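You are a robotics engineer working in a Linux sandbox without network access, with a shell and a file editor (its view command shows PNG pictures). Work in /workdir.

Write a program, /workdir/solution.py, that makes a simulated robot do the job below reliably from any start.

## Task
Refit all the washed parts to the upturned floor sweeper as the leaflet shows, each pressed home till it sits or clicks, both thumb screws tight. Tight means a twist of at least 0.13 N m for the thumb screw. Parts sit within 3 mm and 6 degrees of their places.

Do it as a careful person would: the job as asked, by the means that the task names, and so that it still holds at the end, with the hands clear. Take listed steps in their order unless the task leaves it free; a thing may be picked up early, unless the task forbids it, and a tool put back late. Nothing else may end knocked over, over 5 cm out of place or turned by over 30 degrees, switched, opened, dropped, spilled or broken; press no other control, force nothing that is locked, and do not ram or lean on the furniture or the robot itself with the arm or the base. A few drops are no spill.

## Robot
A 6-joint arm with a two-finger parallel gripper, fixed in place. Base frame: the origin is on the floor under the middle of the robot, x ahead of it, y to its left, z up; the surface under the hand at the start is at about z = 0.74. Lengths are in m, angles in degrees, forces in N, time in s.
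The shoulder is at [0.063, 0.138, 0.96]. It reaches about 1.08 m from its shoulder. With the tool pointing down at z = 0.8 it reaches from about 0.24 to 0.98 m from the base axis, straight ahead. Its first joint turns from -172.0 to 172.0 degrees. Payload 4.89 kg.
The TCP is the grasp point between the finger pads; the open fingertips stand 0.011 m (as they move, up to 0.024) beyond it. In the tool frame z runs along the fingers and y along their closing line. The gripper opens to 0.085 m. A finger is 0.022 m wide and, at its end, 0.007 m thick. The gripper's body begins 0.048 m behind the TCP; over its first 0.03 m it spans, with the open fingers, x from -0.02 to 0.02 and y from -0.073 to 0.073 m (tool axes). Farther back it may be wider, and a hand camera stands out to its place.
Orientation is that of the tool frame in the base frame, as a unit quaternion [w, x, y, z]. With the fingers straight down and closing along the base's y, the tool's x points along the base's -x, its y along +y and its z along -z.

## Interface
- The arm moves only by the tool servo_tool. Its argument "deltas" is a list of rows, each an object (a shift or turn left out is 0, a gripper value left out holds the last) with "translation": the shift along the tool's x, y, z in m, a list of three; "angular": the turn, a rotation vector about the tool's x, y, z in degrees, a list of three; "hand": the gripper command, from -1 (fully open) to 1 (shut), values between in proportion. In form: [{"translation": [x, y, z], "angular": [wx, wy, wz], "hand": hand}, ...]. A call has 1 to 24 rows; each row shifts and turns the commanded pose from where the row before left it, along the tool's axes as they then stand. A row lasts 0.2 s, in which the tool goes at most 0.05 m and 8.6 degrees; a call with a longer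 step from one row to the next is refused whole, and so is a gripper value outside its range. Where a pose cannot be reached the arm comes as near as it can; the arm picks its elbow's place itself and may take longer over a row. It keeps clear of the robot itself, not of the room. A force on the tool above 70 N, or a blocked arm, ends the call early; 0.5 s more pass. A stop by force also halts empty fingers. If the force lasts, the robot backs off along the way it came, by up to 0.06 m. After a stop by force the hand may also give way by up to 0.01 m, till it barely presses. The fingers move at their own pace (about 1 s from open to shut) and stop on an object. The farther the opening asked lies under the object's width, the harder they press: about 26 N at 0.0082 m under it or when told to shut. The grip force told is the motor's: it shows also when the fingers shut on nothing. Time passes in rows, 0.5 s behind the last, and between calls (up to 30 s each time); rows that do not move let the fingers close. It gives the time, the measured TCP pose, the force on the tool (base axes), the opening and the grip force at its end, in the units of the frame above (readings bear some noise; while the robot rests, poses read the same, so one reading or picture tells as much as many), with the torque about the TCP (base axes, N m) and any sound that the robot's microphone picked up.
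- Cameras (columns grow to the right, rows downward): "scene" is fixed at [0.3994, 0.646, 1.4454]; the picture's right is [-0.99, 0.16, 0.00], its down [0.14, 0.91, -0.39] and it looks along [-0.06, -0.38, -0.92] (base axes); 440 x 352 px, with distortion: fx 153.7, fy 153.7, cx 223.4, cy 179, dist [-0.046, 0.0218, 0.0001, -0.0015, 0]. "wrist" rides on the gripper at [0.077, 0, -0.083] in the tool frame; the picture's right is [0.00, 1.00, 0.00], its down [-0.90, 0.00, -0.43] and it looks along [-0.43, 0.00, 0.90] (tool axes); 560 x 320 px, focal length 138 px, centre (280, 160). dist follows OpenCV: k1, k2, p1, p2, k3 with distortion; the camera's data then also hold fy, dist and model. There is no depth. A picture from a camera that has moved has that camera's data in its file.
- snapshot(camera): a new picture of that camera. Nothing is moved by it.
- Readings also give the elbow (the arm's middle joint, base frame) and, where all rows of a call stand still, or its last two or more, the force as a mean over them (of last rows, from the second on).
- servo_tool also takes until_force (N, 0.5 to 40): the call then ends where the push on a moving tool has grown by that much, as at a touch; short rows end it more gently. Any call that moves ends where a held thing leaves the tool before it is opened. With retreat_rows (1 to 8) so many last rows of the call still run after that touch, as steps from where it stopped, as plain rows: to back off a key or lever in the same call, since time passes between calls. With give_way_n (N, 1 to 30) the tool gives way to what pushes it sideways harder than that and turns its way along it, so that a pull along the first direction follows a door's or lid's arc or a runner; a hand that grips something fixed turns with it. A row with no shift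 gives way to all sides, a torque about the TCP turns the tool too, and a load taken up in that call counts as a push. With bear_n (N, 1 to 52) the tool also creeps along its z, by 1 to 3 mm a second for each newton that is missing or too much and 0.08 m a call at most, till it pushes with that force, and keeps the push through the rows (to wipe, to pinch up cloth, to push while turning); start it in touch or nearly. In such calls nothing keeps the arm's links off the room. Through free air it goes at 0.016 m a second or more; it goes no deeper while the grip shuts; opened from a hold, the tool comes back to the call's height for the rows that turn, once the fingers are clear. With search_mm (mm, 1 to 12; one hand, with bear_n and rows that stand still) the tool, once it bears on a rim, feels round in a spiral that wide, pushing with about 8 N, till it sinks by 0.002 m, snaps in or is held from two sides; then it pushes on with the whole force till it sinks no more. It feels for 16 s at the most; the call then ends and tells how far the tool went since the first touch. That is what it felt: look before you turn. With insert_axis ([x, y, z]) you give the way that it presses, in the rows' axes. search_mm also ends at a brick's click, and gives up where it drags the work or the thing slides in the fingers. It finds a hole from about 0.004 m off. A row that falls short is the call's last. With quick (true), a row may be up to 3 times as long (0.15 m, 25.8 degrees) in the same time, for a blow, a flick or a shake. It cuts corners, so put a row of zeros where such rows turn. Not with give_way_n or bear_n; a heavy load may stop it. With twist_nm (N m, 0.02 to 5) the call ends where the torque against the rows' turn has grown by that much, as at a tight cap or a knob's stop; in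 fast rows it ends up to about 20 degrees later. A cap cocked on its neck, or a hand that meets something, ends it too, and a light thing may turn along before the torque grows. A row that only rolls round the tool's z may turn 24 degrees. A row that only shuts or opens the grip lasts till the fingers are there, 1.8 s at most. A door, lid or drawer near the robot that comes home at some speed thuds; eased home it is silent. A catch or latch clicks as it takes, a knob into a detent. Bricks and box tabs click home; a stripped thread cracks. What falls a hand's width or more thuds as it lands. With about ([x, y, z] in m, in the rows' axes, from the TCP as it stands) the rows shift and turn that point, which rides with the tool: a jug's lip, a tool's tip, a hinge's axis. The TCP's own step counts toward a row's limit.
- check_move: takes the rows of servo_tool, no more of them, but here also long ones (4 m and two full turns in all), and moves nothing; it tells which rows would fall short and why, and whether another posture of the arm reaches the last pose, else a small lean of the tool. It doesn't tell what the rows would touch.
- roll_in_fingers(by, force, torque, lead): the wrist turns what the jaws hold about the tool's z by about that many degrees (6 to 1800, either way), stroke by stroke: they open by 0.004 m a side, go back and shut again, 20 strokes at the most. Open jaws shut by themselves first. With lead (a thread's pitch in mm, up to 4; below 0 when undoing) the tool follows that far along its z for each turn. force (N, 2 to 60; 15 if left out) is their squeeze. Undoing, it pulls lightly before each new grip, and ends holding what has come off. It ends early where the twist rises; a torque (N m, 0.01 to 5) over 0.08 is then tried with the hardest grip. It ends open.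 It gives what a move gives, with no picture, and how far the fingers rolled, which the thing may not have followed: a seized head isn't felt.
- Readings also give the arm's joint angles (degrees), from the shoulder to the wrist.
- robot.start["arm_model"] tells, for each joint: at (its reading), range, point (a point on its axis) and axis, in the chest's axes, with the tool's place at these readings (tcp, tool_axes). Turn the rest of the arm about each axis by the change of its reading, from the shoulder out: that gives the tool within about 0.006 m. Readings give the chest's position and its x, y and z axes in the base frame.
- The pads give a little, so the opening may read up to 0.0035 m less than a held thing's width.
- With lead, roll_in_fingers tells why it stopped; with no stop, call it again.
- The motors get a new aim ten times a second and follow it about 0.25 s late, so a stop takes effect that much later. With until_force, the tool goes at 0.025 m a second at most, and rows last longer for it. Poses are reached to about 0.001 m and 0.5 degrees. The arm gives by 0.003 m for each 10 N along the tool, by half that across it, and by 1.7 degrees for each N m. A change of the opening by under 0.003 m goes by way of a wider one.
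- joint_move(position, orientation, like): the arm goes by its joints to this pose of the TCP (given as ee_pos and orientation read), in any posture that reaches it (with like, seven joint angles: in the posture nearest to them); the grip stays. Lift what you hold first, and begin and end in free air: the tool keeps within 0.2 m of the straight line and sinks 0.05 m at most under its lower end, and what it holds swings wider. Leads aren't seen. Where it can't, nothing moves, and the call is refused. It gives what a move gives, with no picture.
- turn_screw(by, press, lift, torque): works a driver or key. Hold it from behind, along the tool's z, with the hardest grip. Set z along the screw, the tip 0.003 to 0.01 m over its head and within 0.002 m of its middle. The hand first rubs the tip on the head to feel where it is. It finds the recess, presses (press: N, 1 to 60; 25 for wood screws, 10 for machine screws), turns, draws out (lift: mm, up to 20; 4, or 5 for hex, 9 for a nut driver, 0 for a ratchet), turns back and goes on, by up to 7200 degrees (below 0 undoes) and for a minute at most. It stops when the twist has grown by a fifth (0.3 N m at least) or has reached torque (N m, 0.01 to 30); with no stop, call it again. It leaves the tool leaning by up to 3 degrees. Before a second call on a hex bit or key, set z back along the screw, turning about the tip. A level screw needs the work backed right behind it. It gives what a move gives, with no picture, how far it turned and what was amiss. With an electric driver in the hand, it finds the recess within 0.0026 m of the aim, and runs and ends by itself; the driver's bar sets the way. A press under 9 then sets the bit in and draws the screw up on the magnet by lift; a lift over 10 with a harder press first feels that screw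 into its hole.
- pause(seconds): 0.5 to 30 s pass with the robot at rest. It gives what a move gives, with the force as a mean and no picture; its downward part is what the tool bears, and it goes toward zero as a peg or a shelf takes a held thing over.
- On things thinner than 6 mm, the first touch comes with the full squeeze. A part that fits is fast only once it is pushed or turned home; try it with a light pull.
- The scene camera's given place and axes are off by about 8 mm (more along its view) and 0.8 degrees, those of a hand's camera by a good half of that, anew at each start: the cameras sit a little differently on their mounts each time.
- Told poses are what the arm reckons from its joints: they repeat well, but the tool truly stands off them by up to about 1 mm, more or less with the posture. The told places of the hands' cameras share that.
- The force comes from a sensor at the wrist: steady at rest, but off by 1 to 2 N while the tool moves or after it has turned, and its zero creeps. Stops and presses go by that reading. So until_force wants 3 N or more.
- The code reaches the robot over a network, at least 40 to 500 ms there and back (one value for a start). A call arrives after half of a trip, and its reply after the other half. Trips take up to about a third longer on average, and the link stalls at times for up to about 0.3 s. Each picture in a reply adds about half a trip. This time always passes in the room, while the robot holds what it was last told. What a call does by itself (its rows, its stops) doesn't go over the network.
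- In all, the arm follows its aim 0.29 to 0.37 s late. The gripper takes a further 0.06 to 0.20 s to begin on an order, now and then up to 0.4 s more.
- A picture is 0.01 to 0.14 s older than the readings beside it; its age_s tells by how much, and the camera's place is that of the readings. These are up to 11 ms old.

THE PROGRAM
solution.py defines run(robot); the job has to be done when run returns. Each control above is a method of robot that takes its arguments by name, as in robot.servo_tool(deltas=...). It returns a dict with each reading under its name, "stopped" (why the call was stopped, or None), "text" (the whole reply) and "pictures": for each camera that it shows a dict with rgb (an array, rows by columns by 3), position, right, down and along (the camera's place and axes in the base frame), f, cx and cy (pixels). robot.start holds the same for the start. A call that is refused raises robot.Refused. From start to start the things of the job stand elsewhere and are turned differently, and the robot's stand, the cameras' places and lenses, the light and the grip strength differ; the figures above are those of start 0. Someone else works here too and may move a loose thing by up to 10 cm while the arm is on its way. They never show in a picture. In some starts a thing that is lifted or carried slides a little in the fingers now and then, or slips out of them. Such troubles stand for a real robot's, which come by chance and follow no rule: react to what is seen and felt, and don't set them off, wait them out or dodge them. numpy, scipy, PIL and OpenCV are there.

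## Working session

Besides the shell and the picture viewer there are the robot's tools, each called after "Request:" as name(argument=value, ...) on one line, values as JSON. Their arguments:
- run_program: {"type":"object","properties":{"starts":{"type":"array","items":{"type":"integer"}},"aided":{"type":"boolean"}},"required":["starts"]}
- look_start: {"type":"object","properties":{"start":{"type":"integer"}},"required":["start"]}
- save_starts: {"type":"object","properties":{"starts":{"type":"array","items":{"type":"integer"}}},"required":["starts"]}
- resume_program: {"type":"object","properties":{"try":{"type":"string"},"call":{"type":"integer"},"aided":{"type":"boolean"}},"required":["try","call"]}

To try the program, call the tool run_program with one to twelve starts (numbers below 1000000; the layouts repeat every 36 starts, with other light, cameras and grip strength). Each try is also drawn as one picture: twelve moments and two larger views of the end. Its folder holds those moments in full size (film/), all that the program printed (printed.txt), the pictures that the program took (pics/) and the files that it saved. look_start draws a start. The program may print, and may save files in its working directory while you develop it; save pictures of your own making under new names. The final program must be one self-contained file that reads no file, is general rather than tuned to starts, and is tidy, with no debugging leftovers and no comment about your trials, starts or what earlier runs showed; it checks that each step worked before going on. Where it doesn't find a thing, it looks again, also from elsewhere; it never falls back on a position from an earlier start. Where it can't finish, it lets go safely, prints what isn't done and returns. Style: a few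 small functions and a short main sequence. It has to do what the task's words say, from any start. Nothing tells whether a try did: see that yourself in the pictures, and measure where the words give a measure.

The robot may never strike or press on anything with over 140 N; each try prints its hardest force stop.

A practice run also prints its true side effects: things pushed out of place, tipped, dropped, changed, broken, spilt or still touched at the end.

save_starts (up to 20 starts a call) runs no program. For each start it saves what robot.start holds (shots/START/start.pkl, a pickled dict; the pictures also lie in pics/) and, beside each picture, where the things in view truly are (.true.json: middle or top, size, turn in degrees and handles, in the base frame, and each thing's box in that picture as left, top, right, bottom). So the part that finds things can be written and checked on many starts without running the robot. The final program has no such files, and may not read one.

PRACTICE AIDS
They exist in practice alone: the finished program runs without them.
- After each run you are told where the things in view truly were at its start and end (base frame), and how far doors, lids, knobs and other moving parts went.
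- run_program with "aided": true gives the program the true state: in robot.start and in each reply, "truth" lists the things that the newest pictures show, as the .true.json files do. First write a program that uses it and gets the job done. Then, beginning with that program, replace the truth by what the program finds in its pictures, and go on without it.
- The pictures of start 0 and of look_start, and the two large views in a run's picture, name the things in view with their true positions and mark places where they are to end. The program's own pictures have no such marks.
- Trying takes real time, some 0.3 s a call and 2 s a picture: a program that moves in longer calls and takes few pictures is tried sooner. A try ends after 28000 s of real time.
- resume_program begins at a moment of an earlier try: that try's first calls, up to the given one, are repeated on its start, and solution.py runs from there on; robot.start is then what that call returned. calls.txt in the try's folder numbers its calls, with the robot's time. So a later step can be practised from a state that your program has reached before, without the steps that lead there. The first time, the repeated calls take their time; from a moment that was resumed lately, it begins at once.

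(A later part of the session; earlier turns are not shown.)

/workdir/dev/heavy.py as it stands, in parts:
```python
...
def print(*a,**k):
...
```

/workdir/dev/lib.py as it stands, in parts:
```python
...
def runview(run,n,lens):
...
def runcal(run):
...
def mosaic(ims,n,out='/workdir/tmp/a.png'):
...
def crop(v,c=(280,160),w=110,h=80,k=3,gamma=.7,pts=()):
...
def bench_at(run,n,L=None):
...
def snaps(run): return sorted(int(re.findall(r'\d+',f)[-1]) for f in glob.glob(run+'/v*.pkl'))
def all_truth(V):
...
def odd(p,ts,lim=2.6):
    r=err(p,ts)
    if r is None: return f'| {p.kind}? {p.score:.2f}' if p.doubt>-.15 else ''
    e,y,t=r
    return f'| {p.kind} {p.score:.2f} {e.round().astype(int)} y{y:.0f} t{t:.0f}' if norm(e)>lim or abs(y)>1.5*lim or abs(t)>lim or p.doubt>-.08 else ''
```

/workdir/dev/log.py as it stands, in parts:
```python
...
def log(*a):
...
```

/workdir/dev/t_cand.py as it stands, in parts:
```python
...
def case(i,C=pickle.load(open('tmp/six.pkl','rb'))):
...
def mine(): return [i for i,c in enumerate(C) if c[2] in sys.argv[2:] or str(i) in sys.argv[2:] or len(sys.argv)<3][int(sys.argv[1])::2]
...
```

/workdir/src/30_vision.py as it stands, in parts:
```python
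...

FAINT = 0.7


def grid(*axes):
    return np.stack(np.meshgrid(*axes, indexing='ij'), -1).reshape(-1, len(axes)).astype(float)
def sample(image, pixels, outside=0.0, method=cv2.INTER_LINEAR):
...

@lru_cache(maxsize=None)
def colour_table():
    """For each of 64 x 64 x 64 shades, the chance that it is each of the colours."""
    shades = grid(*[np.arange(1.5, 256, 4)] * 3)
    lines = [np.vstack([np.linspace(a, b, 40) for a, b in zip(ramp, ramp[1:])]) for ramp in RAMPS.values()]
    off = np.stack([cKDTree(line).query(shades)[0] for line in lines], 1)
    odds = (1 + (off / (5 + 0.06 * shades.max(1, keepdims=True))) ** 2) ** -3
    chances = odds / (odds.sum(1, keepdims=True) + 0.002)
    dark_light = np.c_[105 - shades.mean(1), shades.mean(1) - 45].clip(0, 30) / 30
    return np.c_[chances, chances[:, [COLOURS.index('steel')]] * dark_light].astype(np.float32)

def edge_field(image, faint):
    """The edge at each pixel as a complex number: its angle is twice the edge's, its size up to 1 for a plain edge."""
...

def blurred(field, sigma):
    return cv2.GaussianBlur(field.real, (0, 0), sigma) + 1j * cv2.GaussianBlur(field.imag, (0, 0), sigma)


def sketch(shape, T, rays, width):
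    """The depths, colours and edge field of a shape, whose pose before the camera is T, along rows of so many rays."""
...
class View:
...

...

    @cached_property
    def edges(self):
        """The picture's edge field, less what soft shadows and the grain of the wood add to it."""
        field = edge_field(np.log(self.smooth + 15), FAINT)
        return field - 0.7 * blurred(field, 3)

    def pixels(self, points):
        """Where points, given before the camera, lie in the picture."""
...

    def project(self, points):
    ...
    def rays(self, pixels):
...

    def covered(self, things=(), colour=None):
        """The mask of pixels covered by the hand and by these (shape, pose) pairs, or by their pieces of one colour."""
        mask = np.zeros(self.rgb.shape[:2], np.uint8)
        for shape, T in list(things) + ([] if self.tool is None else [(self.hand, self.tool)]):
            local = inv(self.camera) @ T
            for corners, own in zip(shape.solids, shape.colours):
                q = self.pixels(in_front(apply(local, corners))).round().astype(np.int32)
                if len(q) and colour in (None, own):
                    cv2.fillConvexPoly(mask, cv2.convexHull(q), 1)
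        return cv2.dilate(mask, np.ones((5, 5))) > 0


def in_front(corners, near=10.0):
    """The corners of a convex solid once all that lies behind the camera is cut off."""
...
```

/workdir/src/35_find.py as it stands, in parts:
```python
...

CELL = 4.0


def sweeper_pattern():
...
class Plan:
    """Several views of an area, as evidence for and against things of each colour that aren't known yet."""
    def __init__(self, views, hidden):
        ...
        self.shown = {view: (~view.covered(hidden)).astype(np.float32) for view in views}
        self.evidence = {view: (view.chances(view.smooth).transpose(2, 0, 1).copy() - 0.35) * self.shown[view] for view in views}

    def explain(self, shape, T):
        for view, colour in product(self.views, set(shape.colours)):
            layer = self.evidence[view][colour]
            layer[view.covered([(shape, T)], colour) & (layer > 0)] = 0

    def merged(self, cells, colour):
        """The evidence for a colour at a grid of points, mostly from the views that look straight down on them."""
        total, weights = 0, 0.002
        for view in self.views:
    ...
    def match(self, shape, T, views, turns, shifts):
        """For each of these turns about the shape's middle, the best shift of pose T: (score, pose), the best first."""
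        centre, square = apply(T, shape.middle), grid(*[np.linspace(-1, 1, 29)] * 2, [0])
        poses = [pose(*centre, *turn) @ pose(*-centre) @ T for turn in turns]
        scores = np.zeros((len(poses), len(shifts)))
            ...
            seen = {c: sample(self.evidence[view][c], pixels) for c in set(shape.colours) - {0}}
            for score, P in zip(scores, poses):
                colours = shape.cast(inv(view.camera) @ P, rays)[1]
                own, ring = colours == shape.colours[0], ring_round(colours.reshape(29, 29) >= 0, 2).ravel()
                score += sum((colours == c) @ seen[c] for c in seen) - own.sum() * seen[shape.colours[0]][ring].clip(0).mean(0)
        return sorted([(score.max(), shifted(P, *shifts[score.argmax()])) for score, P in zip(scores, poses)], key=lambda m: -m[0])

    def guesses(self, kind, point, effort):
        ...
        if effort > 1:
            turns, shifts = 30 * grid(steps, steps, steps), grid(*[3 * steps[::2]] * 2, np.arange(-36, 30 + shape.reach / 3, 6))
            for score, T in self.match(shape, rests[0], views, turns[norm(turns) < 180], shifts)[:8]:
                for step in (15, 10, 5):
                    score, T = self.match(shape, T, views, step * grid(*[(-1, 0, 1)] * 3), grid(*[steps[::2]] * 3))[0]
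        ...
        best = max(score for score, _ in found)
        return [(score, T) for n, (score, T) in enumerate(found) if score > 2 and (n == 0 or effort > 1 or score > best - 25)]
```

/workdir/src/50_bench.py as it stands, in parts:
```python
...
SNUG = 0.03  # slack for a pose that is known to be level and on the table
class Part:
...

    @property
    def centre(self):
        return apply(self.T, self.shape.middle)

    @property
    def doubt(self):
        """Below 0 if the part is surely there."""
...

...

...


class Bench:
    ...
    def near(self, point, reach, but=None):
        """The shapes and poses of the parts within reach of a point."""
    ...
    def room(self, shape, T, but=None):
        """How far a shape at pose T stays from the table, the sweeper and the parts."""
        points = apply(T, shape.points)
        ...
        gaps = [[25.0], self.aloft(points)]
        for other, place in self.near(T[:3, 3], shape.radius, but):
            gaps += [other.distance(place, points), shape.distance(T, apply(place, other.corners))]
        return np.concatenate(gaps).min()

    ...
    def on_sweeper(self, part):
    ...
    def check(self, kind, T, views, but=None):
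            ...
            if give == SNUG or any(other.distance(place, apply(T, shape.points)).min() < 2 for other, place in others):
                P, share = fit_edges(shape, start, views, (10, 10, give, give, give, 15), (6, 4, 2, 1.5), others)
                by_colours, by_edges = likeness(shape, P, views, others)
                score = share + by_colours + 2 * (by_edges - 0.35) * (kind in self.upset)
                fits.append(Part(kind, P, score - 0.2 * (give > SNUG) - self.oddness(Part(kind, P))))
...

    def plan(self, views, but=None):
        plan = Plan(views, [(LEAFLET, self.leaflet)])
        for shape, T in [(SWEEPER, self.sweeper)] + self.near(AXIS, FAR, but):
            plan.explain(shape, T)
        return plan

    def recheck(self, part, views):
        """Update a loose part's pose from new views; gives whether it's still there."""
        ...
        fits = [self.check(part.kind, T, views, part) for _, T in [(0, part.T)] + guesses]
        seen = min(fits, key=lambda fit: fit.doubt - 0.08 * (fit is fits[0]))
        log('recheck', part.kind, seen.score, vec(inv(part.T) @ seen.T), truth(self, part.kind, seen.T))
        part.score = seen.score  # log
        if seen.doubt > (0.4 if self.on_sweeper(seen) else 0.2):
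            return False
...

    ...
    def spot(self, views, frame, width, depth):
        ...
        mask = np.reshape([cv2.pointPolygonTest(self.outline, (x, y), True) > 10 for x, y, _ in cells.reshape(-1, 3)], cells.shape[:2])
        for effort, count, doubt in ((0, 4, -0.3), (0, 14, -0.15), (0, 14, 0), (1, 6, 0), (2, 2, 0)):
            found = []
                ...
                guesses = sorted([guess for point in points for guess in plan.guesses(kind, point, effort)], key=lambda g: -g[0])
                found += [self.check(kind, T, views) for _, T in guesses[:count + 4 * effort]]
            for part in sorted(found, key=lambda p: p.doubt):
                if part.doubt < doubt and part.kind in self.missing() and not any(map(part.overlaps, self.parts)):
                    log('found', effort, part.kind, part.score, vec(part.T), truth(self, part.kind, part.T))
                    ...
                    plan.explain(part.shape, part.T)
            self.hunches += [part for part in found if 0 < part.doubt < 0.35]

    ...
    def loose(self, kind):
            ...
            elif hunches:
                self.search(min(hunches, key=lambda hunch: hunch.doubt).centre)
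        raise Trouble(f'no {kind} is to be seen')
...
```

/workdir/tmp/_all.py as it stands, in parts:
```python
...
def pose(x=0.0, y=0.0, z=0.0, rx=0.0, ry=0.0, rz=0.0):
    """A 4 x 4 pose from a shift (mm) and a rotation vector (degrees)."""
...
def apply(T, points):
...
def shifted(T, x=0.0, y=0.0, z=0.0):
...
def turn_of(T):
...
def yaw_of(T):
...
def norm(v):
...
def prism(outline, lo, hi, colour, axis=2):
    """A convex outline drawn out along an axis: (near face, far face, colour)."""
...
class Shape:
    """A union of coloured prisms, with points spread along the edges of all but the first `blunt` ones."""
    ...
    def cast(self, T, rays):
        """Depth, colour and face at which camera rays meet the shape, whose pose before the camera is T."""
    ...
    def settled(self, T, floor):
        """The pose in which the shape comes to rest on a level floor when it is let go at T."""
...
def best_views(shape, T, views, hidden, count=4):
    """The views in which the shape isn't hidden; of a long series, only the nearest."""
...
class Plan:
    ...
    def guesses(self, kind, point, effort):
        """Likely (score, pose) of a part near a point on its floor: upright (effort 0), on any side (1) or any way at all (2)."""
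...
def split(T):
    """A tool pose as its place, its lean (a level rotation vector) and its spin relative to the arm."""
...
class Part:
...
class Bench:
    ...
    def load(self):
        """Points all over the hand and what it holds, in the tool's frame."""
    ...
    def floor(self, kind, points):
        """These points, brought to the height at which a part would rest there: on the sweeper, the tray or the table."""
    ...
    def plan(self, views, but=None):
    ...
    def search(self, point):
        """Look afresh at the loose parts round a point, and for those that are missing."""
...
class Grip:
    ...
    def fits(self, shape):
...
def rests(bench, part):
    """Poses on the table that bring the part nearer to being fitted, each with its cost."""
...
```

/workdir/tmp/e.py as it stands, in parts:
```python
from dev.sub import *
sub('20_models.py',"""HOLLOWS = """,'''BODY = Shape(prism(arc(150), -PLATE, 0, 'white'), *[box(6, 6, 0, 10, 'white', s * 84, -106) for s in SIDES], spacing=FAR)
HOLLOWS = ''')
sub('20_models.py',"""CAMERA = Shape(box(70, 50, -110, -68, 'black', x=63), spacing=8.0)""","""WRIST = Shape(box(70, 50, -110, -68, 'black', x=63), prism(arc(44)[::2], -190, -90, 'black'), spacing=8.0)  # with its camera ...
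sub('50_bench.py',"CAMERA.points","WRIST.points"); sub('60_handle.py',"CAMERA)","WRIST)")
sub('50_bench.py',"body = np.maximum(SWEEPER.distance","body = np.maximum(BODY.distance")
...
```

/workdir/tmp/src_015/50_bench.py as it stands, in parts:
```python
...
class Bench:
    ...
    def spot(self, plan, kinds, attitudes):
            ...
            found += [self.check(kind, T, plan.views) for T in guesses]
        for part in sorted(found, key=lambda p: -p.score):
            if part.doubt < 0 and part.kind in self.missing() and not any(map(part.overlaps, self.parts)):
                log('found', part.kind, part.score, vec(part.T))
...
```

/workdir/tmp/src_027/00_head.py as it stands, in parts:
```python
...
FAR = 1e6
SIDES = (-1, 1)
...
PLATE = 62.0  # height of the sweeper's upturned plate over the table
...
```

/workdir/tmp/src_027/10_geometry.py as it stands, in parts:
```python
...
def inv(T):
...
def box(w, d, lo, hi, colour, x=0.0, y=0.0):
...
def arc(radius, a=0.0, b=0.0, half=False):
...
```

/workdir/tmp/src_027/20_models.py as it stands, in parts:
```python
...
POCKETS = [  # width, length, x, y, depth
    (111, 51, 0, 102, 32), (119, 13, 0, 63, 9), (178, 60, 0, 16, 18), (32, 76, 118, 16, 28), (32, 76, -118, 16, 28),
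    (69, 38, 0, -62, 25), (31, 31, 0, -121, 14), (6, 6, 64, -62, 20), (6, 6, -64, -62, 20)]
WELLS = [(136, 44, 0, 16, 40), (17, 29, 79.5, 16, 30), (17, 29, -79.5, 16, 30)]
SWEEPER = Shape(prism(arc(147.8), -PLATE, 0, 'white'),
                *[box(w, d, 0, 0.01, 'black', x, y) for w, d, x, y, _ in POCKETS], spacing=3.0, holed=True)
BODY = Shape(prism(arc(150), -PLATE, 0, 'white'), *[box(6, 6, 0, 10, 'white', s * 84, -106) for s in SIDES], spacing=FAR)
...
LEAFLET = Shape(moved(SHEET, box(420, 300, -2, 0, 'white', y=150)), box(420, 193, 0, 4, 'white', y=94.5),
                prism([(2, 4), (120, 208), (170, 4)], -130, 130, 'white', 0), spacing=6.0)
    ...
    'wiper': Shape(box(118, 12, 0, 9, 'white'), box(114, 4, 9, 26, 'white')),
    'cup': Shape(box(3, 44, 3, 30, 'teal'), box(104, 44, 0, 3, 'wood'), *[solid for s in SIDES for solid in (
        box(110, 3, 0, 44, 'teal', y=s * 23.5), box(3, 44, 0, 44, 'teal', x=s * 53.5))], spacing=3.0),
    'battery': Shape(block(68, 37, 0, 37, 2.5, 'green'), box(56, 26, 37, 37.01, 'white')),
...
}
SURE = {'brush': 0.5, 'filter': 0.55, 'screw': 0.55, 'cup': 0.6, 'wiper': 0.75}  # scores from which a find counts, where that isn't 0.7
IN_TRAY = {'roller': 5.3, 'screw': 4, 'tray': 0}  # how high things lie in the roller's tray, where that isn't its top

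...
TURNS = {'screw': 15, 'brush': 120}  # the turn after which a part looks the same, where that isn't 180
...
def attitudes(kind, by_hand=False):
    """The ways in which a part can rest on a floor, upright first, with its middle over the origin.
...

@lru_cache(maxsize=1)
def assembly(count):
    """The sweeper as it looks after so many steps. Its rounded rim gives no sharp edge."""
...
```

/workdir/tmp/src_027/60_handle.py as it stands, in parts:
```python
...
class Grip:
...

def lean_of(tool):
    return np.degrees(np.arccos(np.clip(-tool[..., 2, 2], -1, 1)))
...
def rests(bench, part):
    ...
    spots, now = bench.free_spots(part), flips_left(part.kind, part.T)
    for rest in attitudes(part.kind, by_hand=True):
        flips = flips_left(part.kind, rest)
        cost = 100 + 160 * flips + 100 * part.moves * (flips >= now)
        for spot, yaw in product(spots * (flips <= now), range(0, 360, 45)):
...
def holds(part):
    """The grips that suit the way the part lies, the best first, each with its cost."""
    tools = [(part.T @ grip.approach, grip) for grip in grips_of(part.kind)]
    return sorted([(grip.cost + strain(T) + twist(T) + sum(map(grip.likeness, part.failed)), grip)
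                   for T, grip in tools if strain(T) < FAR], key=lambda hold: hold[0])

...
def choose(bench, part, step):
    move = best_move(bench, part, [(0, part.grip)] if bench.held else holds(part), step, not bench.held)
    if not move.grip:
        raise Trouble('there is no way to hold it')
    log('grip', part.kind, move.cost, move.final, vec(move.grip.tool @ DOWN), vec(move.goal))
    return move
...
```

```bash
cd /workdir && ./py - <<'P'
from dev.sub import *
sub('30_vision.py','''    @cached_property
    def edges(self):
        """The picture's edge field, less what soft shadows and the grain of the wood add to it."""
        field = edge_field(np.log(self.smooth + 15), FAINT)
        return field - 0.7 * blurred(field, 3)
''','''    @cached_property
    def edges(self):
        return edge_field(np.log(self.smooth + 15), 1.0)
''')
sub('30_vision.py','FAINT = 0.7\n\n\n','')
sub('30_vision.py','''    def covered(self, things=(), colour=None):
        """The mask of pixels covered by the hand and by these (shape, pose) pairs, or by their pieces of one colour."""
        mask = np.zeros(self.rgb.shape[:2], np.uint8)
        for shape, T in list(things) + ([] if self.tool is None else [(self.hand, self.tool)]):
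            local = inv(self.camera) @ T
            for corners, own in zip(shape.solids, shape.colours):
                q = self.pixels(in_front(apply(local, corners))).round().astype(np.int32)
                if len(q) and colour in (None, own):
                    cv2.fillConvexPoly(mask, cv2.convexHull(q), 1)
        return cv2.dilate(mask, np.ones((5, 5))) > 0
''','''    def covered(self, things=(), colour=None, thickness=cv2.FILLED):
        """The mask of pixels covered by the hand and by these (shape, pose) pairs, by their pieces of one colour, or by their outlines."""
        mask = np.zeros(self.rgb.shape[:2], np.uint8)
        for shape, T in list(things) + ([] if self.tool is None else [(self.hand, self.tool)]):
            local = inv(self.camera) @ T
            for corners, own in zip(shape.solids, shape.colours):
                q = self.pixels(in_front(apply(local, corners))).round().astype(np.int32)
                if len(q) and colour in (None, own):
                    cv2.drawContours(mask, [cv2.convexHull(q)], 0, 1, thickness)
        return cv2.dilate(mask, np.ones((5, 5))) > 0
''')
sub('35_find.py','''self.shown[view] for view in views}

    def explain(self, shape, T):
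        for view, colour in product(self.views, set(shape.colours)):
            layer = self.evidence[view][colour]
            layer[view.covered([(shape, T)], colour) & (layer > 0)] = 0
''','''self.shown[view] for view in views}
        self.edges = {view: view.edges * self.shown[view] for view in views}

    def explain(self, shape, T):
        for view in self.views:
            self.edges[view][view.covered([(shape, T)], thickness=1)] = 0
            for colour in set(shape.colours):
                layer = self.evidence[view][colour]
                layer[view.covered([(shape, T)], colour) & (layer > 0)] = 0
''')
sub('35_find.py','''            for score, P in zip(scores, poses):
                colours = shape.cast(inv(view.camera) @ P, rays)[1]
''','''            spacing = view.f * (shape.reach + 8) / 14 / rays[0, 2]
            field = self.edges[view].view(np.float32).reshape(*view.rgb.shape[:2], 2)
            edges = sample(cv2.GaussianBlur(field, (0, 0), spacing / 2), pixels).view(np.complex64)[..., 0] * spacing * LAM
            for score, P in zip(scores, poses):
                _, colours, drawn = sketch(shape, inv(view.camera) @ P, rays, 29)
''')
sub('35_find.py','''own.sum() * seen[shape.colours[0]][ring].clip(0).mean(0)
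''','''own.sum() * seen[shape.colours[0]][ring].clip(0).mean(0)
                score += (drawn.conj() @ edges).real - PEN * abs(drawn).sum()
''')
sub('35_find.py','CELL = 4.0\n','CELL = 4.0\nLAM, PEN = 0.35, 0.1\n')
sub('30_vision.py','''def blurred(field, sigma):
    return cv2.GaussianBlur(field.real, (0, 0), sigma) + 1j * cv2.GaussianBlur(field.imag, (0, 0), sigma)


''','')
sub('35_find.py','''            turns, shifts = 30 * grid(steps, steps, steps), grid(*[3 * steps[::2]] * 2, np.arange(-36, 30 + shape.reach / 3, 6))
            for score, T in self.match(shape, rests[0], views, turns[norm(turns) < 180], shifts)[:8]:
                for step in (15, 10, 5):''','''            shifts = grid(*[3 * steps[::2]] * 2, np.arange(-36, 30 + shape.reach / 3, 6))
            for score, T in self.match(shape, rests[0], views, tumbles(kind), shifts)[:8]:
                for step in (10, 6, 3):''')
sub('20_models.py','''@lru_cache(maxsize=1)
def assembly''','''@lru_cache(maxsize=None)
def tumbles(kind):
    """Rotation vectors, some 20 degrees apart, of all the ways in which a part can be turned."""
    leans = 20 * grid(range(-9, 10), range(-9, 10))
    return [turn_of(pose(0, 0, 0, *lean) @ pose(rx=flip) @ pose(rz=spin))
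            for lean, flip, spin in product(leans[norm(leans) < 91], (0, 180), range(0, TURNS.get(kind, 180), 20))]


@lru_cache(maxsize=1)
def assembly''')
sub('50_bench.py','2 * (by_edges - 0.35)','3 * (by_edges - 0.35)')
sub('50_bench.py','(6, 4, 2, 1.5), others)\n                by_','(6, 4, 2, 1.5) if give == SNUG else (3, 2, 1.5), others)\n                by_')
P
cat > dev/t_six2.py <<'E'
from dev.t_cand import *
bad=0;t0=time.time()
for i in mine():
    b,me,V,t=case(i); ok=b.recheck(me,V); pickle.dump(me.T,open(f'tmp/g/r{i}.pkl','wb'))
    if not t: print(i,me.kind,f"{me.score:.2f} tilt {np.degrees(np.arccos(me.T[2,2].clip(-1,1))):.0f}",end='; '); continue
    e,y,tt=err(me,[t])
    if norm(e)>4 or abs(tt)>12 or not ok: bad+=1; print('\n',i,me.kind,f"{me.score:.2f} e{norm(e):.0f} tilt {t['tilt']+tt:.0f} true {t['tilt']} z {t['centre'][2]}",'' if ok else 'LOST')
    elif len(sys.argv)>2: print(i,f'ok {me.score:.2f}',end='; ')
print(bad,'of',len(mine()),round((time.time()-t0)/len(mine()),1),'s')
E
H="5 10 42 122 141 148 160 172 187 213 214 217 230 31 100 116 118 133 144 13 39 40 22 235"; echo $H > tmp/H; time ./two dev/t_six2.py $H
```

```text
 5 screw 0.69 e8 tilt 2 true 49 z 0.814 
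13 cup 1.54 tilt 16; 31 ok 1.47; 40 cup 1.25 tilt 1; 
 100 wiper 1.31 e17 tilt 0 true 0 z 0.753 

 118 cover 0.00 e2 tilt 0 true 14 z 0.808 LOST
133 ok 2.12; 144 ok 0.91; 
 160 wiper 0.09 e19 tilt 0 true 75 z 0.799 LOST
187 ok 0.70; 
 214 filter 0.00 e34 tilt 0 true 90 z 0.786 LOST

 230 wiper 0.00 e8 tilt 0 true 103 z 0.807 LOST
6 of 12 25.5 s

 10 wiper 0.57 e12 tilt 0 true 103 z 0.807 
22 lid 2.54 tilt 0; 39 cup 1.30 tilt 0; 42 ok 1.95; 116 ok 1.37; 
 122 wiper 0.00 e31 tilt 0 true 138 z 0.803 LOST

 141 wiper 0.00 e15 tilt 103 true 0 z 0.815 LOST

 148 brush 0.58 e4 tilt 3 true 138 z 0.795 
172 ok 2.05; 
 213 wiper 0.00 e18 tilt 0 true 36 z 0.797 LOST

 217 cover 0.00 e4 tilt 0 true 11 z 0.814 LOST
235 caster 0.00 tilt 0; 6 of 12 23.2 s
real	5m7.315s
user	9m34.603s
sys	0m3.197s
```

```bash
cd /workdir && ./py - <<'P'
from dev.sub import *
sub('20_models.py',"box(104, 44, 0, 3, 'wood'), *[solid for s in SIDES for solid in (\n        box(110","box(104, 44, 0, 3, 'teal'), box(104, 44, 3, 3.01, 'wood'), *[solid for s in SIDES for solid in (\n        box(110")
P
cat > dev/d_match.py <<'E'
from dev.t_cand import *
import copy
ims=[]
for i in map(int,sys.argv[1:]):
    b,me,V,t=case(i); plan=b.plan(V,me); sh=me.shape; c=np.array(t['centre'])*1000
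    point=b.floor(me.kind,me.centre)
    G=plan.guesses(me.kind,point,1); print(i,me.kind,'off',c-point,[(round(g),int(err(Part(me.kind,T),[t])[2]),int(norm(err(Part(me.kind,T),[t])[0]))) for g,T in G])
    views=best_views(sh,shifted(attitudes(me.kind)[0],*point),V,plan.hidden,3)
    for v in views:
        p=v.project(c); w=sh.reach*1.2; u=copy.copy(v)
        u.rgb=np.dstack([abs(plan.edges[v])*255,(plan.evidence[v][sh.colours[0]].clip(0))*200,abs(plan.edges[v])*255]).clip(0,255)
        ims.append(np.vstack([crop(v,p,w,w,85/w,pts=[(edges(v,sh,max(G,key=lambda g:g[0])[1]),(0,0,255))] if G else []),crop(u,p,w,w,85/w,gamma=1)]))
mosaic(ims,9)
E
./py dev/d_match.py 10 100 230 141 118 217
```

```text
10 wiper off [8.04 6.31 5.  ] []
100 wiper off [ 0.01 15.22 13.  ] []
230 wiper off [0. 0. 5.] []
141 wiper off [10.19 -0.73 13.  ] []
118 cover off [0. 0. 6.] []
217 cover off [ 0.  0. 12.] []
```

View /workdir/tmp/a.png

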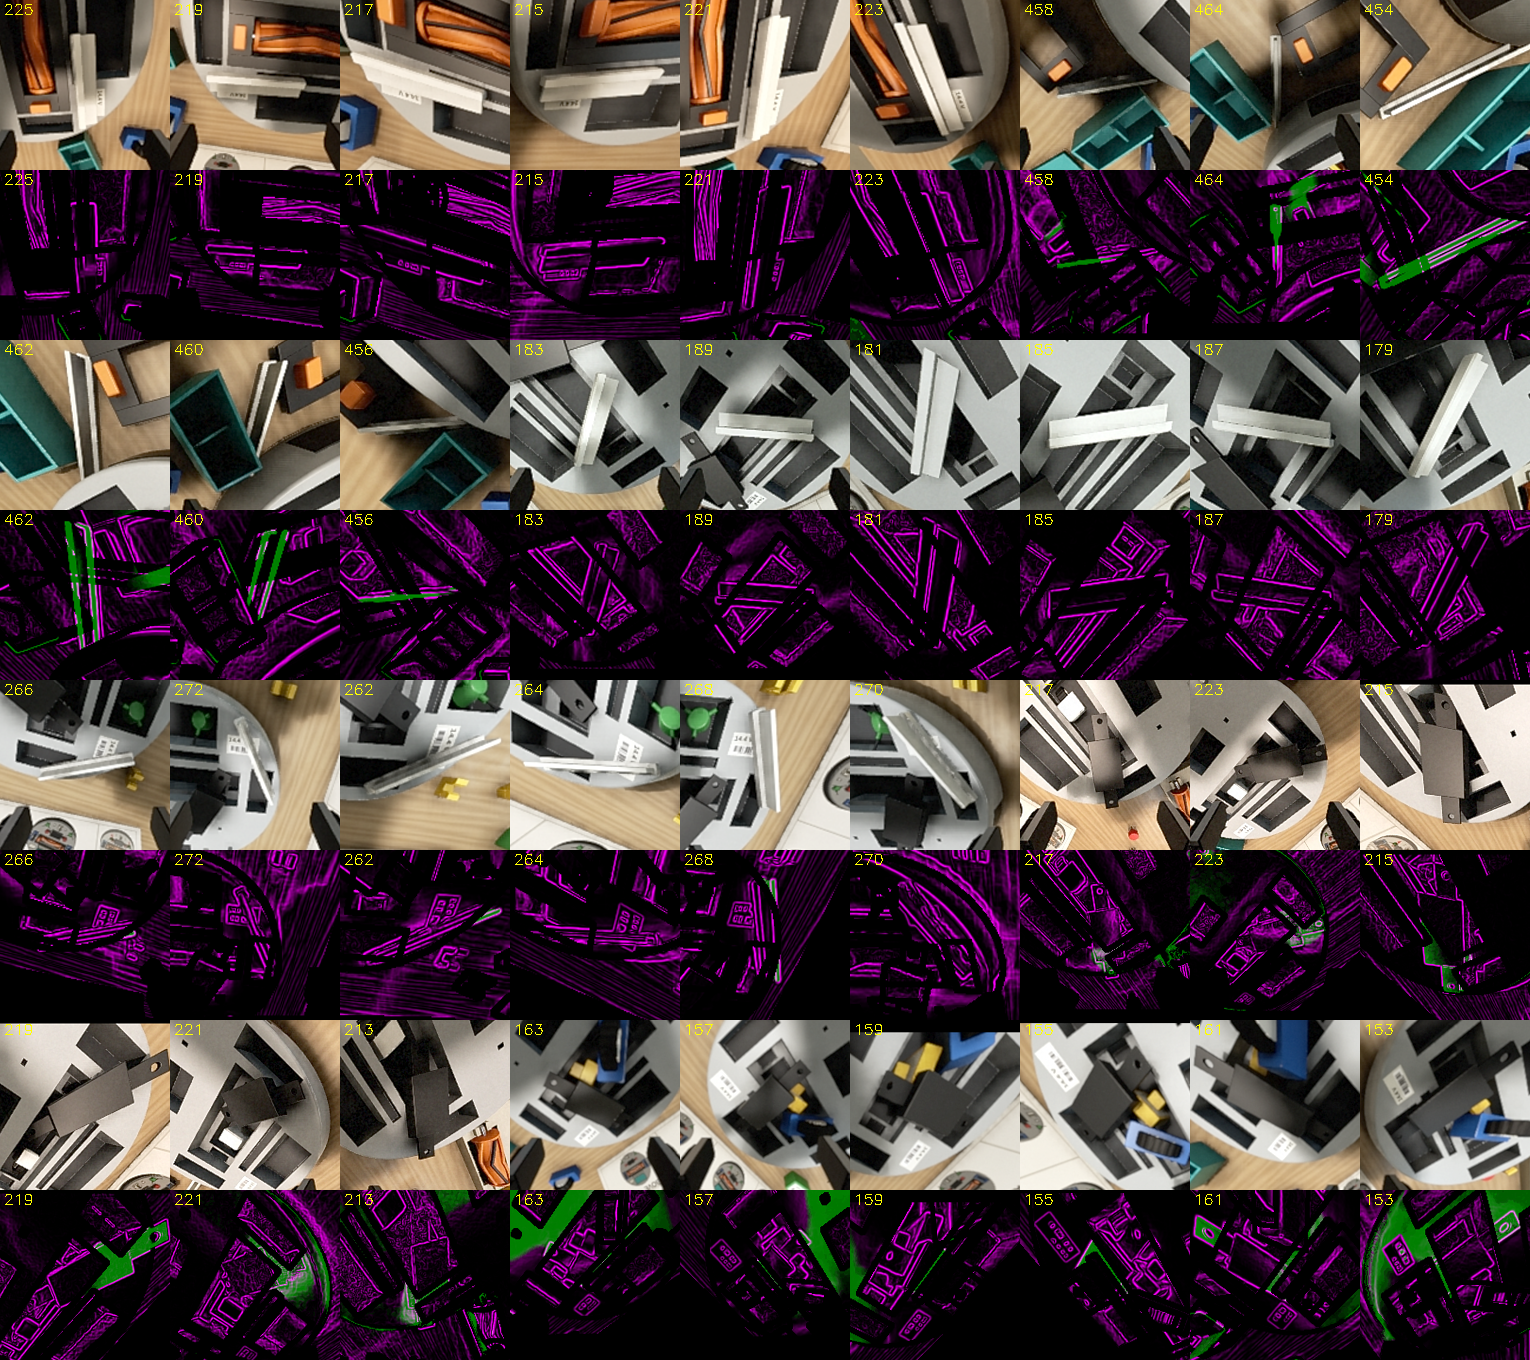

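```bash
cd /workdir && ./py - <<'P'
from dev.sub import *
sub('35_find.py','''    def explain(self, shape, T):
        for view in self.views:
            self.edges[view][view.covered([(shape, T)], thickness=1)] = 0
            for colour in set(shape.colours):
                layer = self.evidence[view][colour]
                layer[view.covered([(shape, T)], colour) & (layer > 0)] = 0
''','''    def explain(self, shape, T, over=()):
        """Strike out the evidence that stems from a known thing, as far as the things over it leave it bare."""
        for view in self.views:
            bare = cv2.dilate(np.uint8(~view.covered(over)), np.ones((7, 7))) > 0
            self.edges[view][view.covered([(shape, T)], thickness=1)] *= ATT
            for colour in set(shape.colours):
                layer = self.evidence[view][colour]
                layer[view.covered([(shape, T)], colour) & bare & (layer > 0)] = 0
''')
sub('35_find.py','LAM, PEN = 0.35, 0.1','LAM, PEN, ATT = 0.35, 0.0, 1')
sub('20_models.py','''SWEEPER = Shape(prism(arc(147.8), -PLATE, 0, 'white'),
                *[box(w, d, 0, 0.01, 'black', x, y) for w, d, x, y, _ in POCKETS], spacing=3.0, holed=True)''','''MOUTHS = Shape(*[box(w, d, 0, 0.01, 'black', x, y) for w, d, x, y, _ in POCKETS], spacing=FAR)
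SWEEPER = Shape(prism(arc(147.8), -PLATE, 0, 'white'), *MOUTHS.prisms, spacing=3.0, holed=True)''')
sub('50_bench.py','''        plan = Plan(views, [(LEAFLET, self.leaflet)])
        for shape, T in [(SWEEPER, self.sweeper)] + self.near(AXIS, FAR, but):
''','''        plan, known = Plan(views, [(LEAFLET, self.leaflet)]), [(MOUTHS, self.sweeper)] + self.near(AXIS, FAR, but)
        plan.explain(BODY, self.sweeper, known)
        for shape, T in known:
''')
P
cat > dev/t_match.py <<'E'
from dev.t_cand import *
import dev.lib as lib
for i in mine():
    b,me,V,t=case(i); point=b.floor(me.kind,me.centre); print(i,me.kind,end=' ')
    for lib.LAM,lib.PEN,lib.ATT in eval(os.environ['P']):
        G=sorted(b.plan(V,me).guesses(me.kind,point,int(os.environ.get('E',1))),key=lambda g:-g[0])
        es=[err(Part(me.kind,T),[t]) for g,T in G]; ok=[n for n,e in enumerate(es) if norm(e[0])<6 and abs(e[2])<20 and abs(e[1])<10]
        print('|',ok[0] if ok else '-',round(G[0][0]) if G else '',end=' ')
    print()
E
P="[(0,0,1),(.35,0,1),(.35,0,.5),(1,0,1),(1,0,.5),(1,0,0),(3,0,.5),(3,0,1)]" ./two dev/t_match.py 10 100 230 141 118 217 187 31 38 176 186 2 134 165 228 129 150 198
```

```text
2 cover | - 11 | - 45 | - 21 | - 254 | - 146 | - 96 | - 646 | - 1123 
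31 caster | - 173 | - 130 | - 144 | - 117 | - 121 | - 141 | - 142 | - 207 
100 wiper | 0 57 | - | - | - 136 | - 34 | - | - 507 | - 826 
129 guard | 0 128 | - 113 | - 71 | - 410 | - 287 | - 168 | - 1051 | - 1440 
141 wiper | 0 64 | - 54 | - 48 | - 173 | - 115 | - 100 | - 499 | - 700 
165 cover | 0 6 | - 30 | - 23 | - 103 | - 78 | - 74 | - 268 | - 403 
186 wiper | 0 55 | - 95 | - 67 | - 406 | - 286 | - 206 | - 993 | - 1336 
198 caster | 0 138 | - 124 | 0 123 | - 157 | - 143 | - 132 | - 278 | - 330 
228 cover | 0 156 | 0 97 | 0 102 | - 199 | - 125 | - 106 | - 488 | - 740 
10 wiper | 0 219 | - 118 | - 130 | - 369 | - 227 | - 105 | - 904 | - 1331 
38 wiper | - 305 | - 243 | - 273 | - 353 | - 223 | - 300 | - 911 | - 1425 
118 cover | - 55 | - 51 | - 43 | - 172 | - 113 | - 63 | - 411 | - 600 
134 cover | 0 127 | - 88 | 0 91 | - 146 | - 127 | - 119 | - 380 | - 455 
150 caster | 0 269 | 0 191 | 0 202 | - 147 | - 148 | - 149 | - 161 | - 189 
176 wiper | 1 179 | - 116 | - 123 | - 224 | - 147 | - 108 | - 556 | - 770 
187 cover | - 83 | 0 110 | 0 103 | 1 179 | 0 151 | 0 134 | - 399 | - 638 
217 cover | - | - 30 | - 26 | 0 118 | 0 94 | - 76 | 0 323 | - 355 
230 wiper | - 334 | - 269 | - 280 | - 293 | - 211 | - 208 | - 612 | - 1020 
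```

```bash
cd /workdir && ./py - <<'P'
from dev.sub import *
sub('35_find.py','grid(*[np.linspace(-1, 1, 29)] * 2, [0])\n','grid([0], *[np.linspace(-1, 1, 29)] * 2)[:, ::-1]\n')
P
P="[(0,0,1),(.35,0,1),(.35,0,.5),(1,0,1),(1,0,.5),(1,0,0),(3,0,.5),(3,0,1)]" ./two dev/t_match.py 10 100 230 141 118 217 187 176 186 2 134 165 228 129 150 198
```

```text
2 cover | - 11 | 0 154 | 0 121 | 0 463 | 0 367 | 0 296 | 0 1124 | 0 1413 
100 wiper | 0 57 | 0 230 | 0 183 | 0 552 | 0 416 | 0 284 | 0 1135 | 0 1540 
129 guard | 0 128 | 0 408 | 0 377 | 0 929 | 0 838 | 0 749 | 0 2261 | 0 2533 
141 wiper | 0 64 | 0 218 | 0 193 | 1 529 | 1 444 | 1 363 | 2 1231 | 1 1479 
165 cover | 0 6 | 0 104 | 0 88 | 0 290 | 0 240 | 0 192 | 0 715 | 0 865 
186 wiper | 0 55 | 0 232 | 0 209 | 0 563 | 0 496 | 0 430 | 0 1381 | 1 1594 
198 caster | 0 138 | 0 289 | 0 241 | 0 571 | 0 433 | 0 327 | 0 1022 | 0 1437 
228 cover | 0 156 | 0 264 | 0 256 | 0 466 | 0 443 | 0 420 | 0 1023 | 0 1093 
10 wiper | 0 219 | 0 404 | 0 362 | 0 762 | 0 632 | 0 550 | 0 1476 | 0 1846 
118 cover | - 55 | - 112 | - 102 | 1 280 | 1 240 | 1 203 | 1 696 | 1 822 
134 cover | 0 127 | 0 230 | 0 222 | 0 427 | 0 406 | 0 386 | 0 975 | 0 1037 
150 caster | 0 269 | 0 433 | 0 412 | 0 742 | 0 679 | 0 618 | 0 1513 | 0 1704 
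176 wiper | 1 179 | 0 353 | 0 321 | 0 680 | 0 586 | 0 492 | 1 1415 | 1 1738 
187 cover | - 83 | 0 198 | 0 180 | 0 424 | 0 372 | 0 321 | 0 961 | 0 1118 
217 cover | - | 1 63 | 1 52 | 1 201 | 1 171 | 1 135 | 1 542 | 0 634 
230 wiper | - 334 | 0 451 | - 431 | 0 695 | 0 650 | - 593 | 0 1318 | 0 1438 
```

```bash
cd /workdir && ./py - <<'P'
from dev.sub import *
sub('35_find.py','LAM, PEN, ATT = 0.35, 0.0, 1\n','')
sub('35_find.py',"            self.edges[view][view.covered([(shape, T)], thickness=1)] *= ATT\n",'')
sub('35_find.py',"        self.edges = {view: view.edges * self.shown[view] for view in views}\n",'')
sub('35_find.py','''            field = self.edges[view].view(np.float32).reshape(*view.rgb.shape[:2], 2)
            edges = sample(cv2.GaussianBlur(field, (0, 0), spacing / 2), pixels).view(np.complex64)[..., 0] * spacing * LAM
''','''            field = cv2.GaussianBlur((view.edges * self.shown[view])[..., None].view(np.float32), (0, 0), spacing / 2)
            edges = sample(field, pixels).view(np.complex64)[..., 0]
''')
sub('35_find.py',"(drawn.conj() @ edges).real - PEN * abs(drawn).sum()","0.8 * spacing * (drawn.conj() @ edges).real")
sub('35_find.py',"/ 14 / rays[0, 2]","/ 14 / max(rays[0, 2], 40)")
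sub('35_find.py',"score > best - 25)]","score > 0.8 * best)]")
sub('30_vision.py',''', thickness=cv2.FILLED):
        """The mask of pixels covered by the hand and by these (shape, pose) pairs, by their pieces of one colour, or by their outlines."""''','''):
        """The mask of pixels covered by the hand and by these (shape, pose) pairs, or by their pieces of one colour."""''')
sub('30_vision.py','cv2.drawContours(mask, [cv2.convexHull(q)], 0, 1, thickness)','cv2.fillConvexPoly(mask, cv2.convexHull(q), 1)')
P
time ./two dev/t_six2.py $(cat tmp/H)
```

```text
5 ok 1.48; 13 cup 1.60 tilt 16; 31 ok 1.47; 40 cup 2.05 tilt 179; 100 ok 1.52; 118 ok 0.75; 133 ok 2.11; 144 ok 0.91; 160 ok 2.06; 187 ok 0.70; 214 ok 1.14; 230 ok 2.16; 0 of 12 17.2 s
10 ok 2.08; 22 lid 2.54 tilt 0; 39 cup 1.56 tilt 180; 42 ok 1.96; 116 ok 1.37; 122 ok 1.74; 141 ok 2.14; 148 ok 1.28; 172 ok 2.06; 213 ok 1.71; 217 ok 0.91; 235 caster 1.10 tilt 16; 0 of 12 16.5 s
real	3m27.071s
user	6m40.318s
sys	0m1.610s
```

```bash
cd /workdir && cat > dev/t_lost.py <<'E'
from dev.lib import *
# the three search views after each drop
cs=[]
for run in sorted(glob.glob('runs/'+sys.argv[2])):
    S=snaps(run); kind=None
    for f in sorted(glob.glob(run+'/lost*')):
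        d=pickle.load(open(f,'rb')); cs.append((run,int(re.findall(r'\d+',f)[-1]),d['kind']))
    for l in open(run+'/log.txt'):
        if l.startswith('====='): kind=l.split()[1]
        if 'left the tool' in l and kind: cs.append((run,int(re.findall(r'#(\d+)',l)[0]),kind))
cs=[(i,*c) for i,c in enumerate(cs) if len(sys.argv)<4 or c[2] in sys.argv[3:] or str(i) in sys.argv[3:]][int(sys.argv[1])::2]; t0=time.time(); bad=0
for i,run,n,k in cs:
    L,_=runcal(run); V=[runview(run,m,L) for m in [m for m in snaps(run) if m>n][:3]]; b=bench_at(run,n); b.upset={k}; ts=all_truth(V)
    if not any(NAMES.get(t['name'])==k for t in ts) and k not in('cup','lid','caster'): continue
    ps=[p for p in b.parts if p.kind==k and not p.fitted]
    if not ps: continue
    me=max(ps,key=lambda p:norm((err(p,ts) or [0])[0]*np.ones(3))); c=V[1].tool[:3,3]
    me.T=me.shape.settled(pose(*c,rz=yaw_of(me.T)),b.floor(k,c)[2]); old=[p for p in b.parts if p is not me]
    it=iter(V); b.look_from=lambda *a:next(it); b.search(me.centre)
    new=[p for p in b.parts if p not in old]; mine=[p for p in new if p.kind==k]; gone=[p.kind for p in old if p not in b.parts]
    e=err(mine[0],ts) if mine else None
    if not mine or e and norm(e[0])>12 or len(sys.argv)>3:
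        bad+=1; print(i,run[5:],n,k,[f'{p.score:.2f}' for p in mine],e and round(norm(e[0])),[(round(norm(np.array(t['centre'][:2])*1000-c[:2])),t['centre'][2],t['tilt']) for t in ts if NAMES.get(t['name'])==k],[(round(h.score,2),err(h,ts) and round(norm(err(h,ts)[0]))) for h in sorted(b.hunches,key=lambda h:-h.score) if h.kind==k][:2])
    for p in new:
        if p.kind!=k and (e:=err(p,ts)) and norm(e[0])>12: print(i,'false',p.kind,round(p.score,2))
print(bad,'of',len(cs),round((time.time()-t0)/len(cs),1),'s')
E
time ./two dev/t_lost.py '02[67]*'
```

```text
Still running in the background as job /tmp/bash_jobs.1000/57749f4c685f (pid 11512).
```

```bash
cd /workdir && ./py - <<'P'
from dev.sub import *
sub('60_handle.py','''def lean_of(tool):''','''def snatches(part):
    """Rough grips across the top of a part as it lies, good only for getting it out of an awkward place."""
    points = apply(part.T, part.shape.points)
    for yaw, offset, depth in product(range(0, 180, 15), (0, -0.5, 0.5), (5, 12, 20)):
        frame = pose(*part.centre, rz=yaw_of(part.T) + yaw) @ pose(offset * part.shape.reach)
        x, y, z = apply(inv(frame), points).T
        height = z[abs(x) < 11].max(initial=-FAR) - depth
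        y = y[(abs(x) < 11) & (z > height - BITE)]
        for flip, lean in product((0, 180), (0, -25, 25)) if len(y) and np.ptp(y) < 75 else ():
            yield Grip(FAR, (inv(part.T) @ frame @ pose(0, (y.min() + y.max()) / 2, height), np.ptp(y)), flip, lean, 0, 0, 10)


def lean_of(tool):''')
sub('60_handle.py','''    tools = [(part.T @ grip.approach, grip) for grip in grips_of(part.kind)]
    return sorted([(grip.cost + strain(T) + twist(T) + sum(map(grip.likeness, part.failed)), grip)
                   for T, grip in tools if strain(T) < FAR], key=lambda hold: hold[0])''','''    grips = [(grip.cost, grip) for grip in grips_of(part.kind)] + [(130 + grip.width, grip) for grip in snatches(part)]
    return sorted([(cost + strain(T) + twist(T) + sum(map(grip.likeness, part.failed)), grip)
                   for cost, grip in grips if strain(T := part.T @ grip.approach) < FAR], key=lambda hold: hold[0])''')
sub('60_handle.py','''    for rest in attitudes(part.kind, by_hand=True):
        flips = flips_left(part.kind, rest)
        cost = 100 + 160 * flips + 100 * part.moves * (flips >= now)''','''    as_it_lies = shifted(part.T, *-part.centre[:2], -apply(part.T, part.shape.corners)[:, 2].min())
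    for rest in attitudes(part.kind, by_hand=True) + [as_it_lies]:
        flips = flips_left(part.kind, rest)
        cost = 100 + 160 * flips + 100 * part.moves * (flips >= now) + 100 * (rest is as_it_lies)''')
sub('60_handle.py','''    if not move.grip:
''','''    if not move.grip:
        bench.ghosts.append(Part(part.kind, part.T))
''')
sub('50_bench.py','''"""How far a shape at pose T stays from the table, the sweeper and the parts."""''','''"""How far a shape at pose T stays from the table, the sweeper, the leaflet and the parts."""''')
sub('50_bench.py','''        for other, place in self.near(T[:3, 3], shape.radius, but):
            gaps''','''        for other, place in [(LEAFLET, self.leaflet)] + self.near(T[:3, 3], shape.radius, but):
            gaps''')
P
cat /tmp/bash_jobs.1000/57749f4c685f/stdout; grep -n "room(\|clears" src/50_bench.py | cut -c1-140
```

```text
52:    def room(self, shape, T, but=None):
80:    def clears(self, T):
83:        return all(self.room(shape, place, self.held) > 2 for shape, place in loads + [(hand_shape(85), T)])
95:            if all(map(self.allows, (up + over + down)[1:])) and all(map(self.clears, slanting)):
```

```bash
cd /workdir && cat /tmp/bash_jobs.1000/57749f4c685f/stdout | sed 's/np.float64//g'
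```

```text
4 026_start82 881 cup [] None [] []
16 026_start85 430 caster ['1.32'] 17 [(34, 0.755, 90)] []
70 027_start10 47 wheel ['1.00'] 30 [(74, 0.759, 83), (365, 0.769, 0)] []
128 027_start22 276 wheel ['0.98'] 24 [(326, 0.769, 0), (40, 0.807, 59)] []
160 027_start28 422 wiper ['0.79'] 69 [(59, 0.797, 36)] []
164 027_start4 145 cover [] None [(44, 0.814, 11)] []
166 027_start4 201 screw ['0.67'] 12 [(119, 0.756, 0), (98, 0.749, 62)] []
7 of 94 16.3 s
11 026_start84 492 wheel ['0.76'] 29 [(82, 0.755, 90), (557, 0.804, 0)] []
39 026_start88 951 wheel ['1.14'] 27 [(436, 0.804, 0), (56, 0.755, 90)] []
55 026_start91 1066 wheel ['1.02'] 28 [(428, 0.804, 0), (63, 0.755, 90)] []
119 false cover 0.74
139 027_start25 219 screw [] None [(330, 0.756, 0), (136, 0.756, 180)] [((0.37), 7), ((0.34), 7)]
4 of 93 15.4 s
```

```bash
cd /workdir && ./py - <<'P'
from dev.sub import *
sub('50_bench.py',"score = share + by_colours + 3 * (by_edges - 0.35) * (kind in self.upset)","score = (share + by_colours) / 2 + 3 * (by_edges - 0.3)")
P
cat dev/t_survey.py dev/t_close.py; ls -d runs/01[5-9]* runs/02[01]* | wc -l; ls -d runs/01[56]* | wc -l
```

```text
from dev.lib import *
def data():
    if sys.argv[2]=='old':
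        for d in surveys():
            b=Bench.__new__(Bench); b.sweeper=d['body']; b.leaflet=d['leaf']; b.table=pose(*b.sweeper[:3,3],rz=bearing_of(b.sweeper[:3,3])-90); yield d['name'],b,d['views']
    for run in sorted(glob.glob('runs/'+sys.argv[2])):
        L,B=runcal(run); yield run[5:],bench_at(run,99999 if 0 else min(int(re.findall(r'\d+',f)[-1]) for f in glob.glob(run+'/state*'))),[runview(run,n,L) for n in snaps(run)[6:16]]
for n,(name,b,V) in enumerate(data()):
    if n%2!=int(sys.argv[1]): continue
    t=time.time(); b.parts=[]; b.hunches=[]; b.outline=None
    b.spot(V,b.table@pose(y=90),660,400); ts=all_truth(V)
    print(name,round(time.time()-t),b.missing(),*[odd(p,ts,5) for p in b.parts],flush=True)
    plan=b.plan(V); xs,ys=np.arange(-660,660,4),np.arange(-400,400,4); cells=apply(b.table@pose(y=90),grid(xs,ys,[0])).reshape(len(xs),len(ys),3)
    for k in b.missing():
        bl=np.array(plan.blobs(SHAPES[k],b.floor(k,cells),np.reshape([cv2.pointPolygonTest(b.outline, (x, y), False) > 0 for x, y, _ in cells.reshape(-1, 3)], cells.shape[:2]),14))
        cs=[np.array(t['centre'])*1000 for t in ts if NAMES.get(t['name'])==k] or [p.centre for f in sorted(glob.glob(f'runs/{name}/state*'))[:14] for p in bench_at('runs/'+name,int(f[-7:-4])).parts if p.kind==k and not p.fitted][-1:]
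        for c in cs:
            if any(p.kind==k and norm(p.centre-c)<20 for p in b.parts): continue
            if not len(bl): print('   ',k,c,'no blob'); continue
            i=norm((bl-c)[:,:2]).argmin(); G=plan.guesses(k,bl[i],0)
            print('   ',k,apply(inv(b.table),c).round(),'rank',i,(bl[i]-c).round(),[((T[:2,3]-c[:2]).round().tolist(),round(float(b.check(k,T,V).score),2),round(_)) for _,T in G],sorted([round(s) for p in bl for s,_ in plan.guesses(k,p,0)])[::-1][:6])
from dev.lib import *
# re-run the inspect fit on logged close views; print errors against truth
from collections import defaultdict
res=defaultdict(list); t0=time.time()
for run in sorted(glob.glob('runs/'+sys.argv[2]))[int(sys.argv[1])::2]:
  for d in notes('close',run,sys.argv[3:]):
    v=d['view']; k=d['kind']; n=d['n']
    V=[runview(run,m,d['lens']) for m in snaps(run) if n-3<=m<n]+[v]
    t=true_of(v,k,d['T'])
    if not t or norm(np.array(t['centre'])*1000-d['T'][:3,3])>45: continue
    b=bench_at(run,n); me=min([p for p in b.parts if p.kind==k and not p.fitted],key=lambda p:norm(p.T[:3,3]-d['T'][:3,3]),default=Part(k,d['T']))
    me.T=d['T']; b.recheck(me,V); o=odd(me,[t])
    res[run[-7:]].append((norm(err(me,[t])[0]),me.score,o and o+f' #{n}'))
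for r,l in res.items(): print(r,f'mean {np.mean([x[0] for x in l]):.1f} score {np.mean([x[1] for x in l]):.2f}',*[x[2] for x in l])
print('s each',round((time.time()-t0)/sum(map(len,res.values())),1))
58
12
```

```bash
cd /workdir && sed -i "s/\*\[odd(p,ts,5) for p in b.parts\],flush=True)/*[odd(p,ts,5) for p in b.parts],'LOW',*[f'{p.kind} {p.score:.2f}' for p in sorted(b.parts,key=lambda p:p.score)[:3]],flush=True)/" dev/t_survey.py && time ./two dev/t_survey.py '01[56]_*' | sed 's/np.float64//g'
```

```text
015_start1 31 [] | roller 1.29 [-1 3 5] y1 t0 LOW tray 1.13 brush 1.18 brush 1.24
015_start12 31 [] LOW tray 1.07 brush 1.30 caster 1.48
015_start18 29 [] | roller 1.05 [ 1 -2 5] y-1 t0 LOW brush 0.96 tray 1.00 roller 1.05
015_start5 37 [] LOW bearing 0.89 screw 0.96 tray 1.03
016_start1 27 [] | roller 1.31 [0 3 5] y1 t0 LOW tray 1.14 brush 1.21 roller 1.31
016_start31 31 [] | roller 0.95 [1 1 5] y1 t0 LOW roller 0.95 brush 1.04 tray 1.06
015_start11 65 ['caster'] LOW tray 1.01 roller 1.19 brush 1.43
 caster [-489. -49. 17.] rank 14 [ 7. 9. -17.] [([-1.0, 1.0], 0.86, 51)] [228, 210, 133, 127, 112, 110]
015_start16 37 [] LOW tray 0.99 roller 1.20 caster 1.28
015_start3 35 [] | roller 1.00 [-3 1 5] y0 t0 LOW roller 1.00 tray 1.11 brush 1.49
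015_start8 28 [] LOW tray 1.19 brush 1.32 screw 1.33
016_start22 18 [] LOW tray 1.01 roller 1.03 brush 1.12
016_start5 28 [] LOW screw 0.95 tray 1.05 wheel 1.09
real	3m39.816s
user	6m13.893s
sys	0m17.807s
```

```bash
cd /workdir && ./py - <<'P'
from dev.sub import *
sub('20_models.py',"SURE = {'brush': 0.5, 'filter': 0.55, 'screw': 0.55, 'cup': 0.6, 'wiper': 0.75}  # scores from which a find counts, where that isn't 0.7\n","")
sub('50_bench.py','''    @property
    def doubt(self):
        """Below 0 if the part is surely there."""
        return SURE.get(self.kind, 0.7) - self.score

''','')
sub('50_bench.py',"seen = min(fits, key=lambda fit: fit.doubt - 0.08 * (fit is fits[0]))","seen = max(fits, key=lambda fit: fit.score + 0.05 * (fit is fits[0]))")
sub('50_bench.py',"if seen.doubt > (0.4 if self.on_sweeper(seen) else 0.2):","if seen.score < (0.3 if self.on_sweeper(seen) else 0.5):")
sub('50_bench.py',"for effort, count, doubt in ((0, 4, -0.3), (0, 14, -0.15), (0, 14, 0), (1, 6, 0), (2, 2, 0)):","for effort, count, least in ((0, 3, 1.0), (0, 14, 0.85), (1, 6, 0.7), (2, 2, 0.65)):")
sub('50_bench.py',"guesses[:count + 4 * effort]]","guesses[:2 * count + 4 * effort]]")
sub('50_bench.py',"sorted(found, key=lambda p: p.doubt):\n                if part.doubt < doubt and","sorted(found, key=lambda p: -p.score):\n                if part.score > least and")
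sub('50_bench.py',"if 0 < part.doubt < 0.35]","if 0.2 < part.score < least]")
sub('50_bench.py',"min(hunches, key=lambda hunch: hunch.doubt)","max(hunches, key=lambda hunch: hunch.score)")
sub('/workdir/dev/lib.py',"if p.doubt>-.15 else","if p.score<.85 else")
sub('/workdir/dev/lib.py',"or p.doubt>-.08 else","or p.score<.8 else")
sub('/workdir/dev/t_survey.py',",flush=True)",",'FALSE',*[f'{p.kind} {p.score:.2f}' for p in sorted(b.hunches,key=lambda p:-p.score) if not any(p.kind==q.kind and norm(p.centre-q.centre)<30 for q in b.parts)][:3],flush=True)")
sub('/workdir/dev/t_survey.py',"odd(p,ts,5)","odd(p,ts,7)")
P
grep -n doubt src/* dev/lib.py dev/log.py; time ./two dev/t_survey.py '01[5679]_*' | sed 's/np.float64//g' > tmp/survey.txt
```

```text
real	7m3.427s
user	13m9.983s
sys	0m37.075s
```

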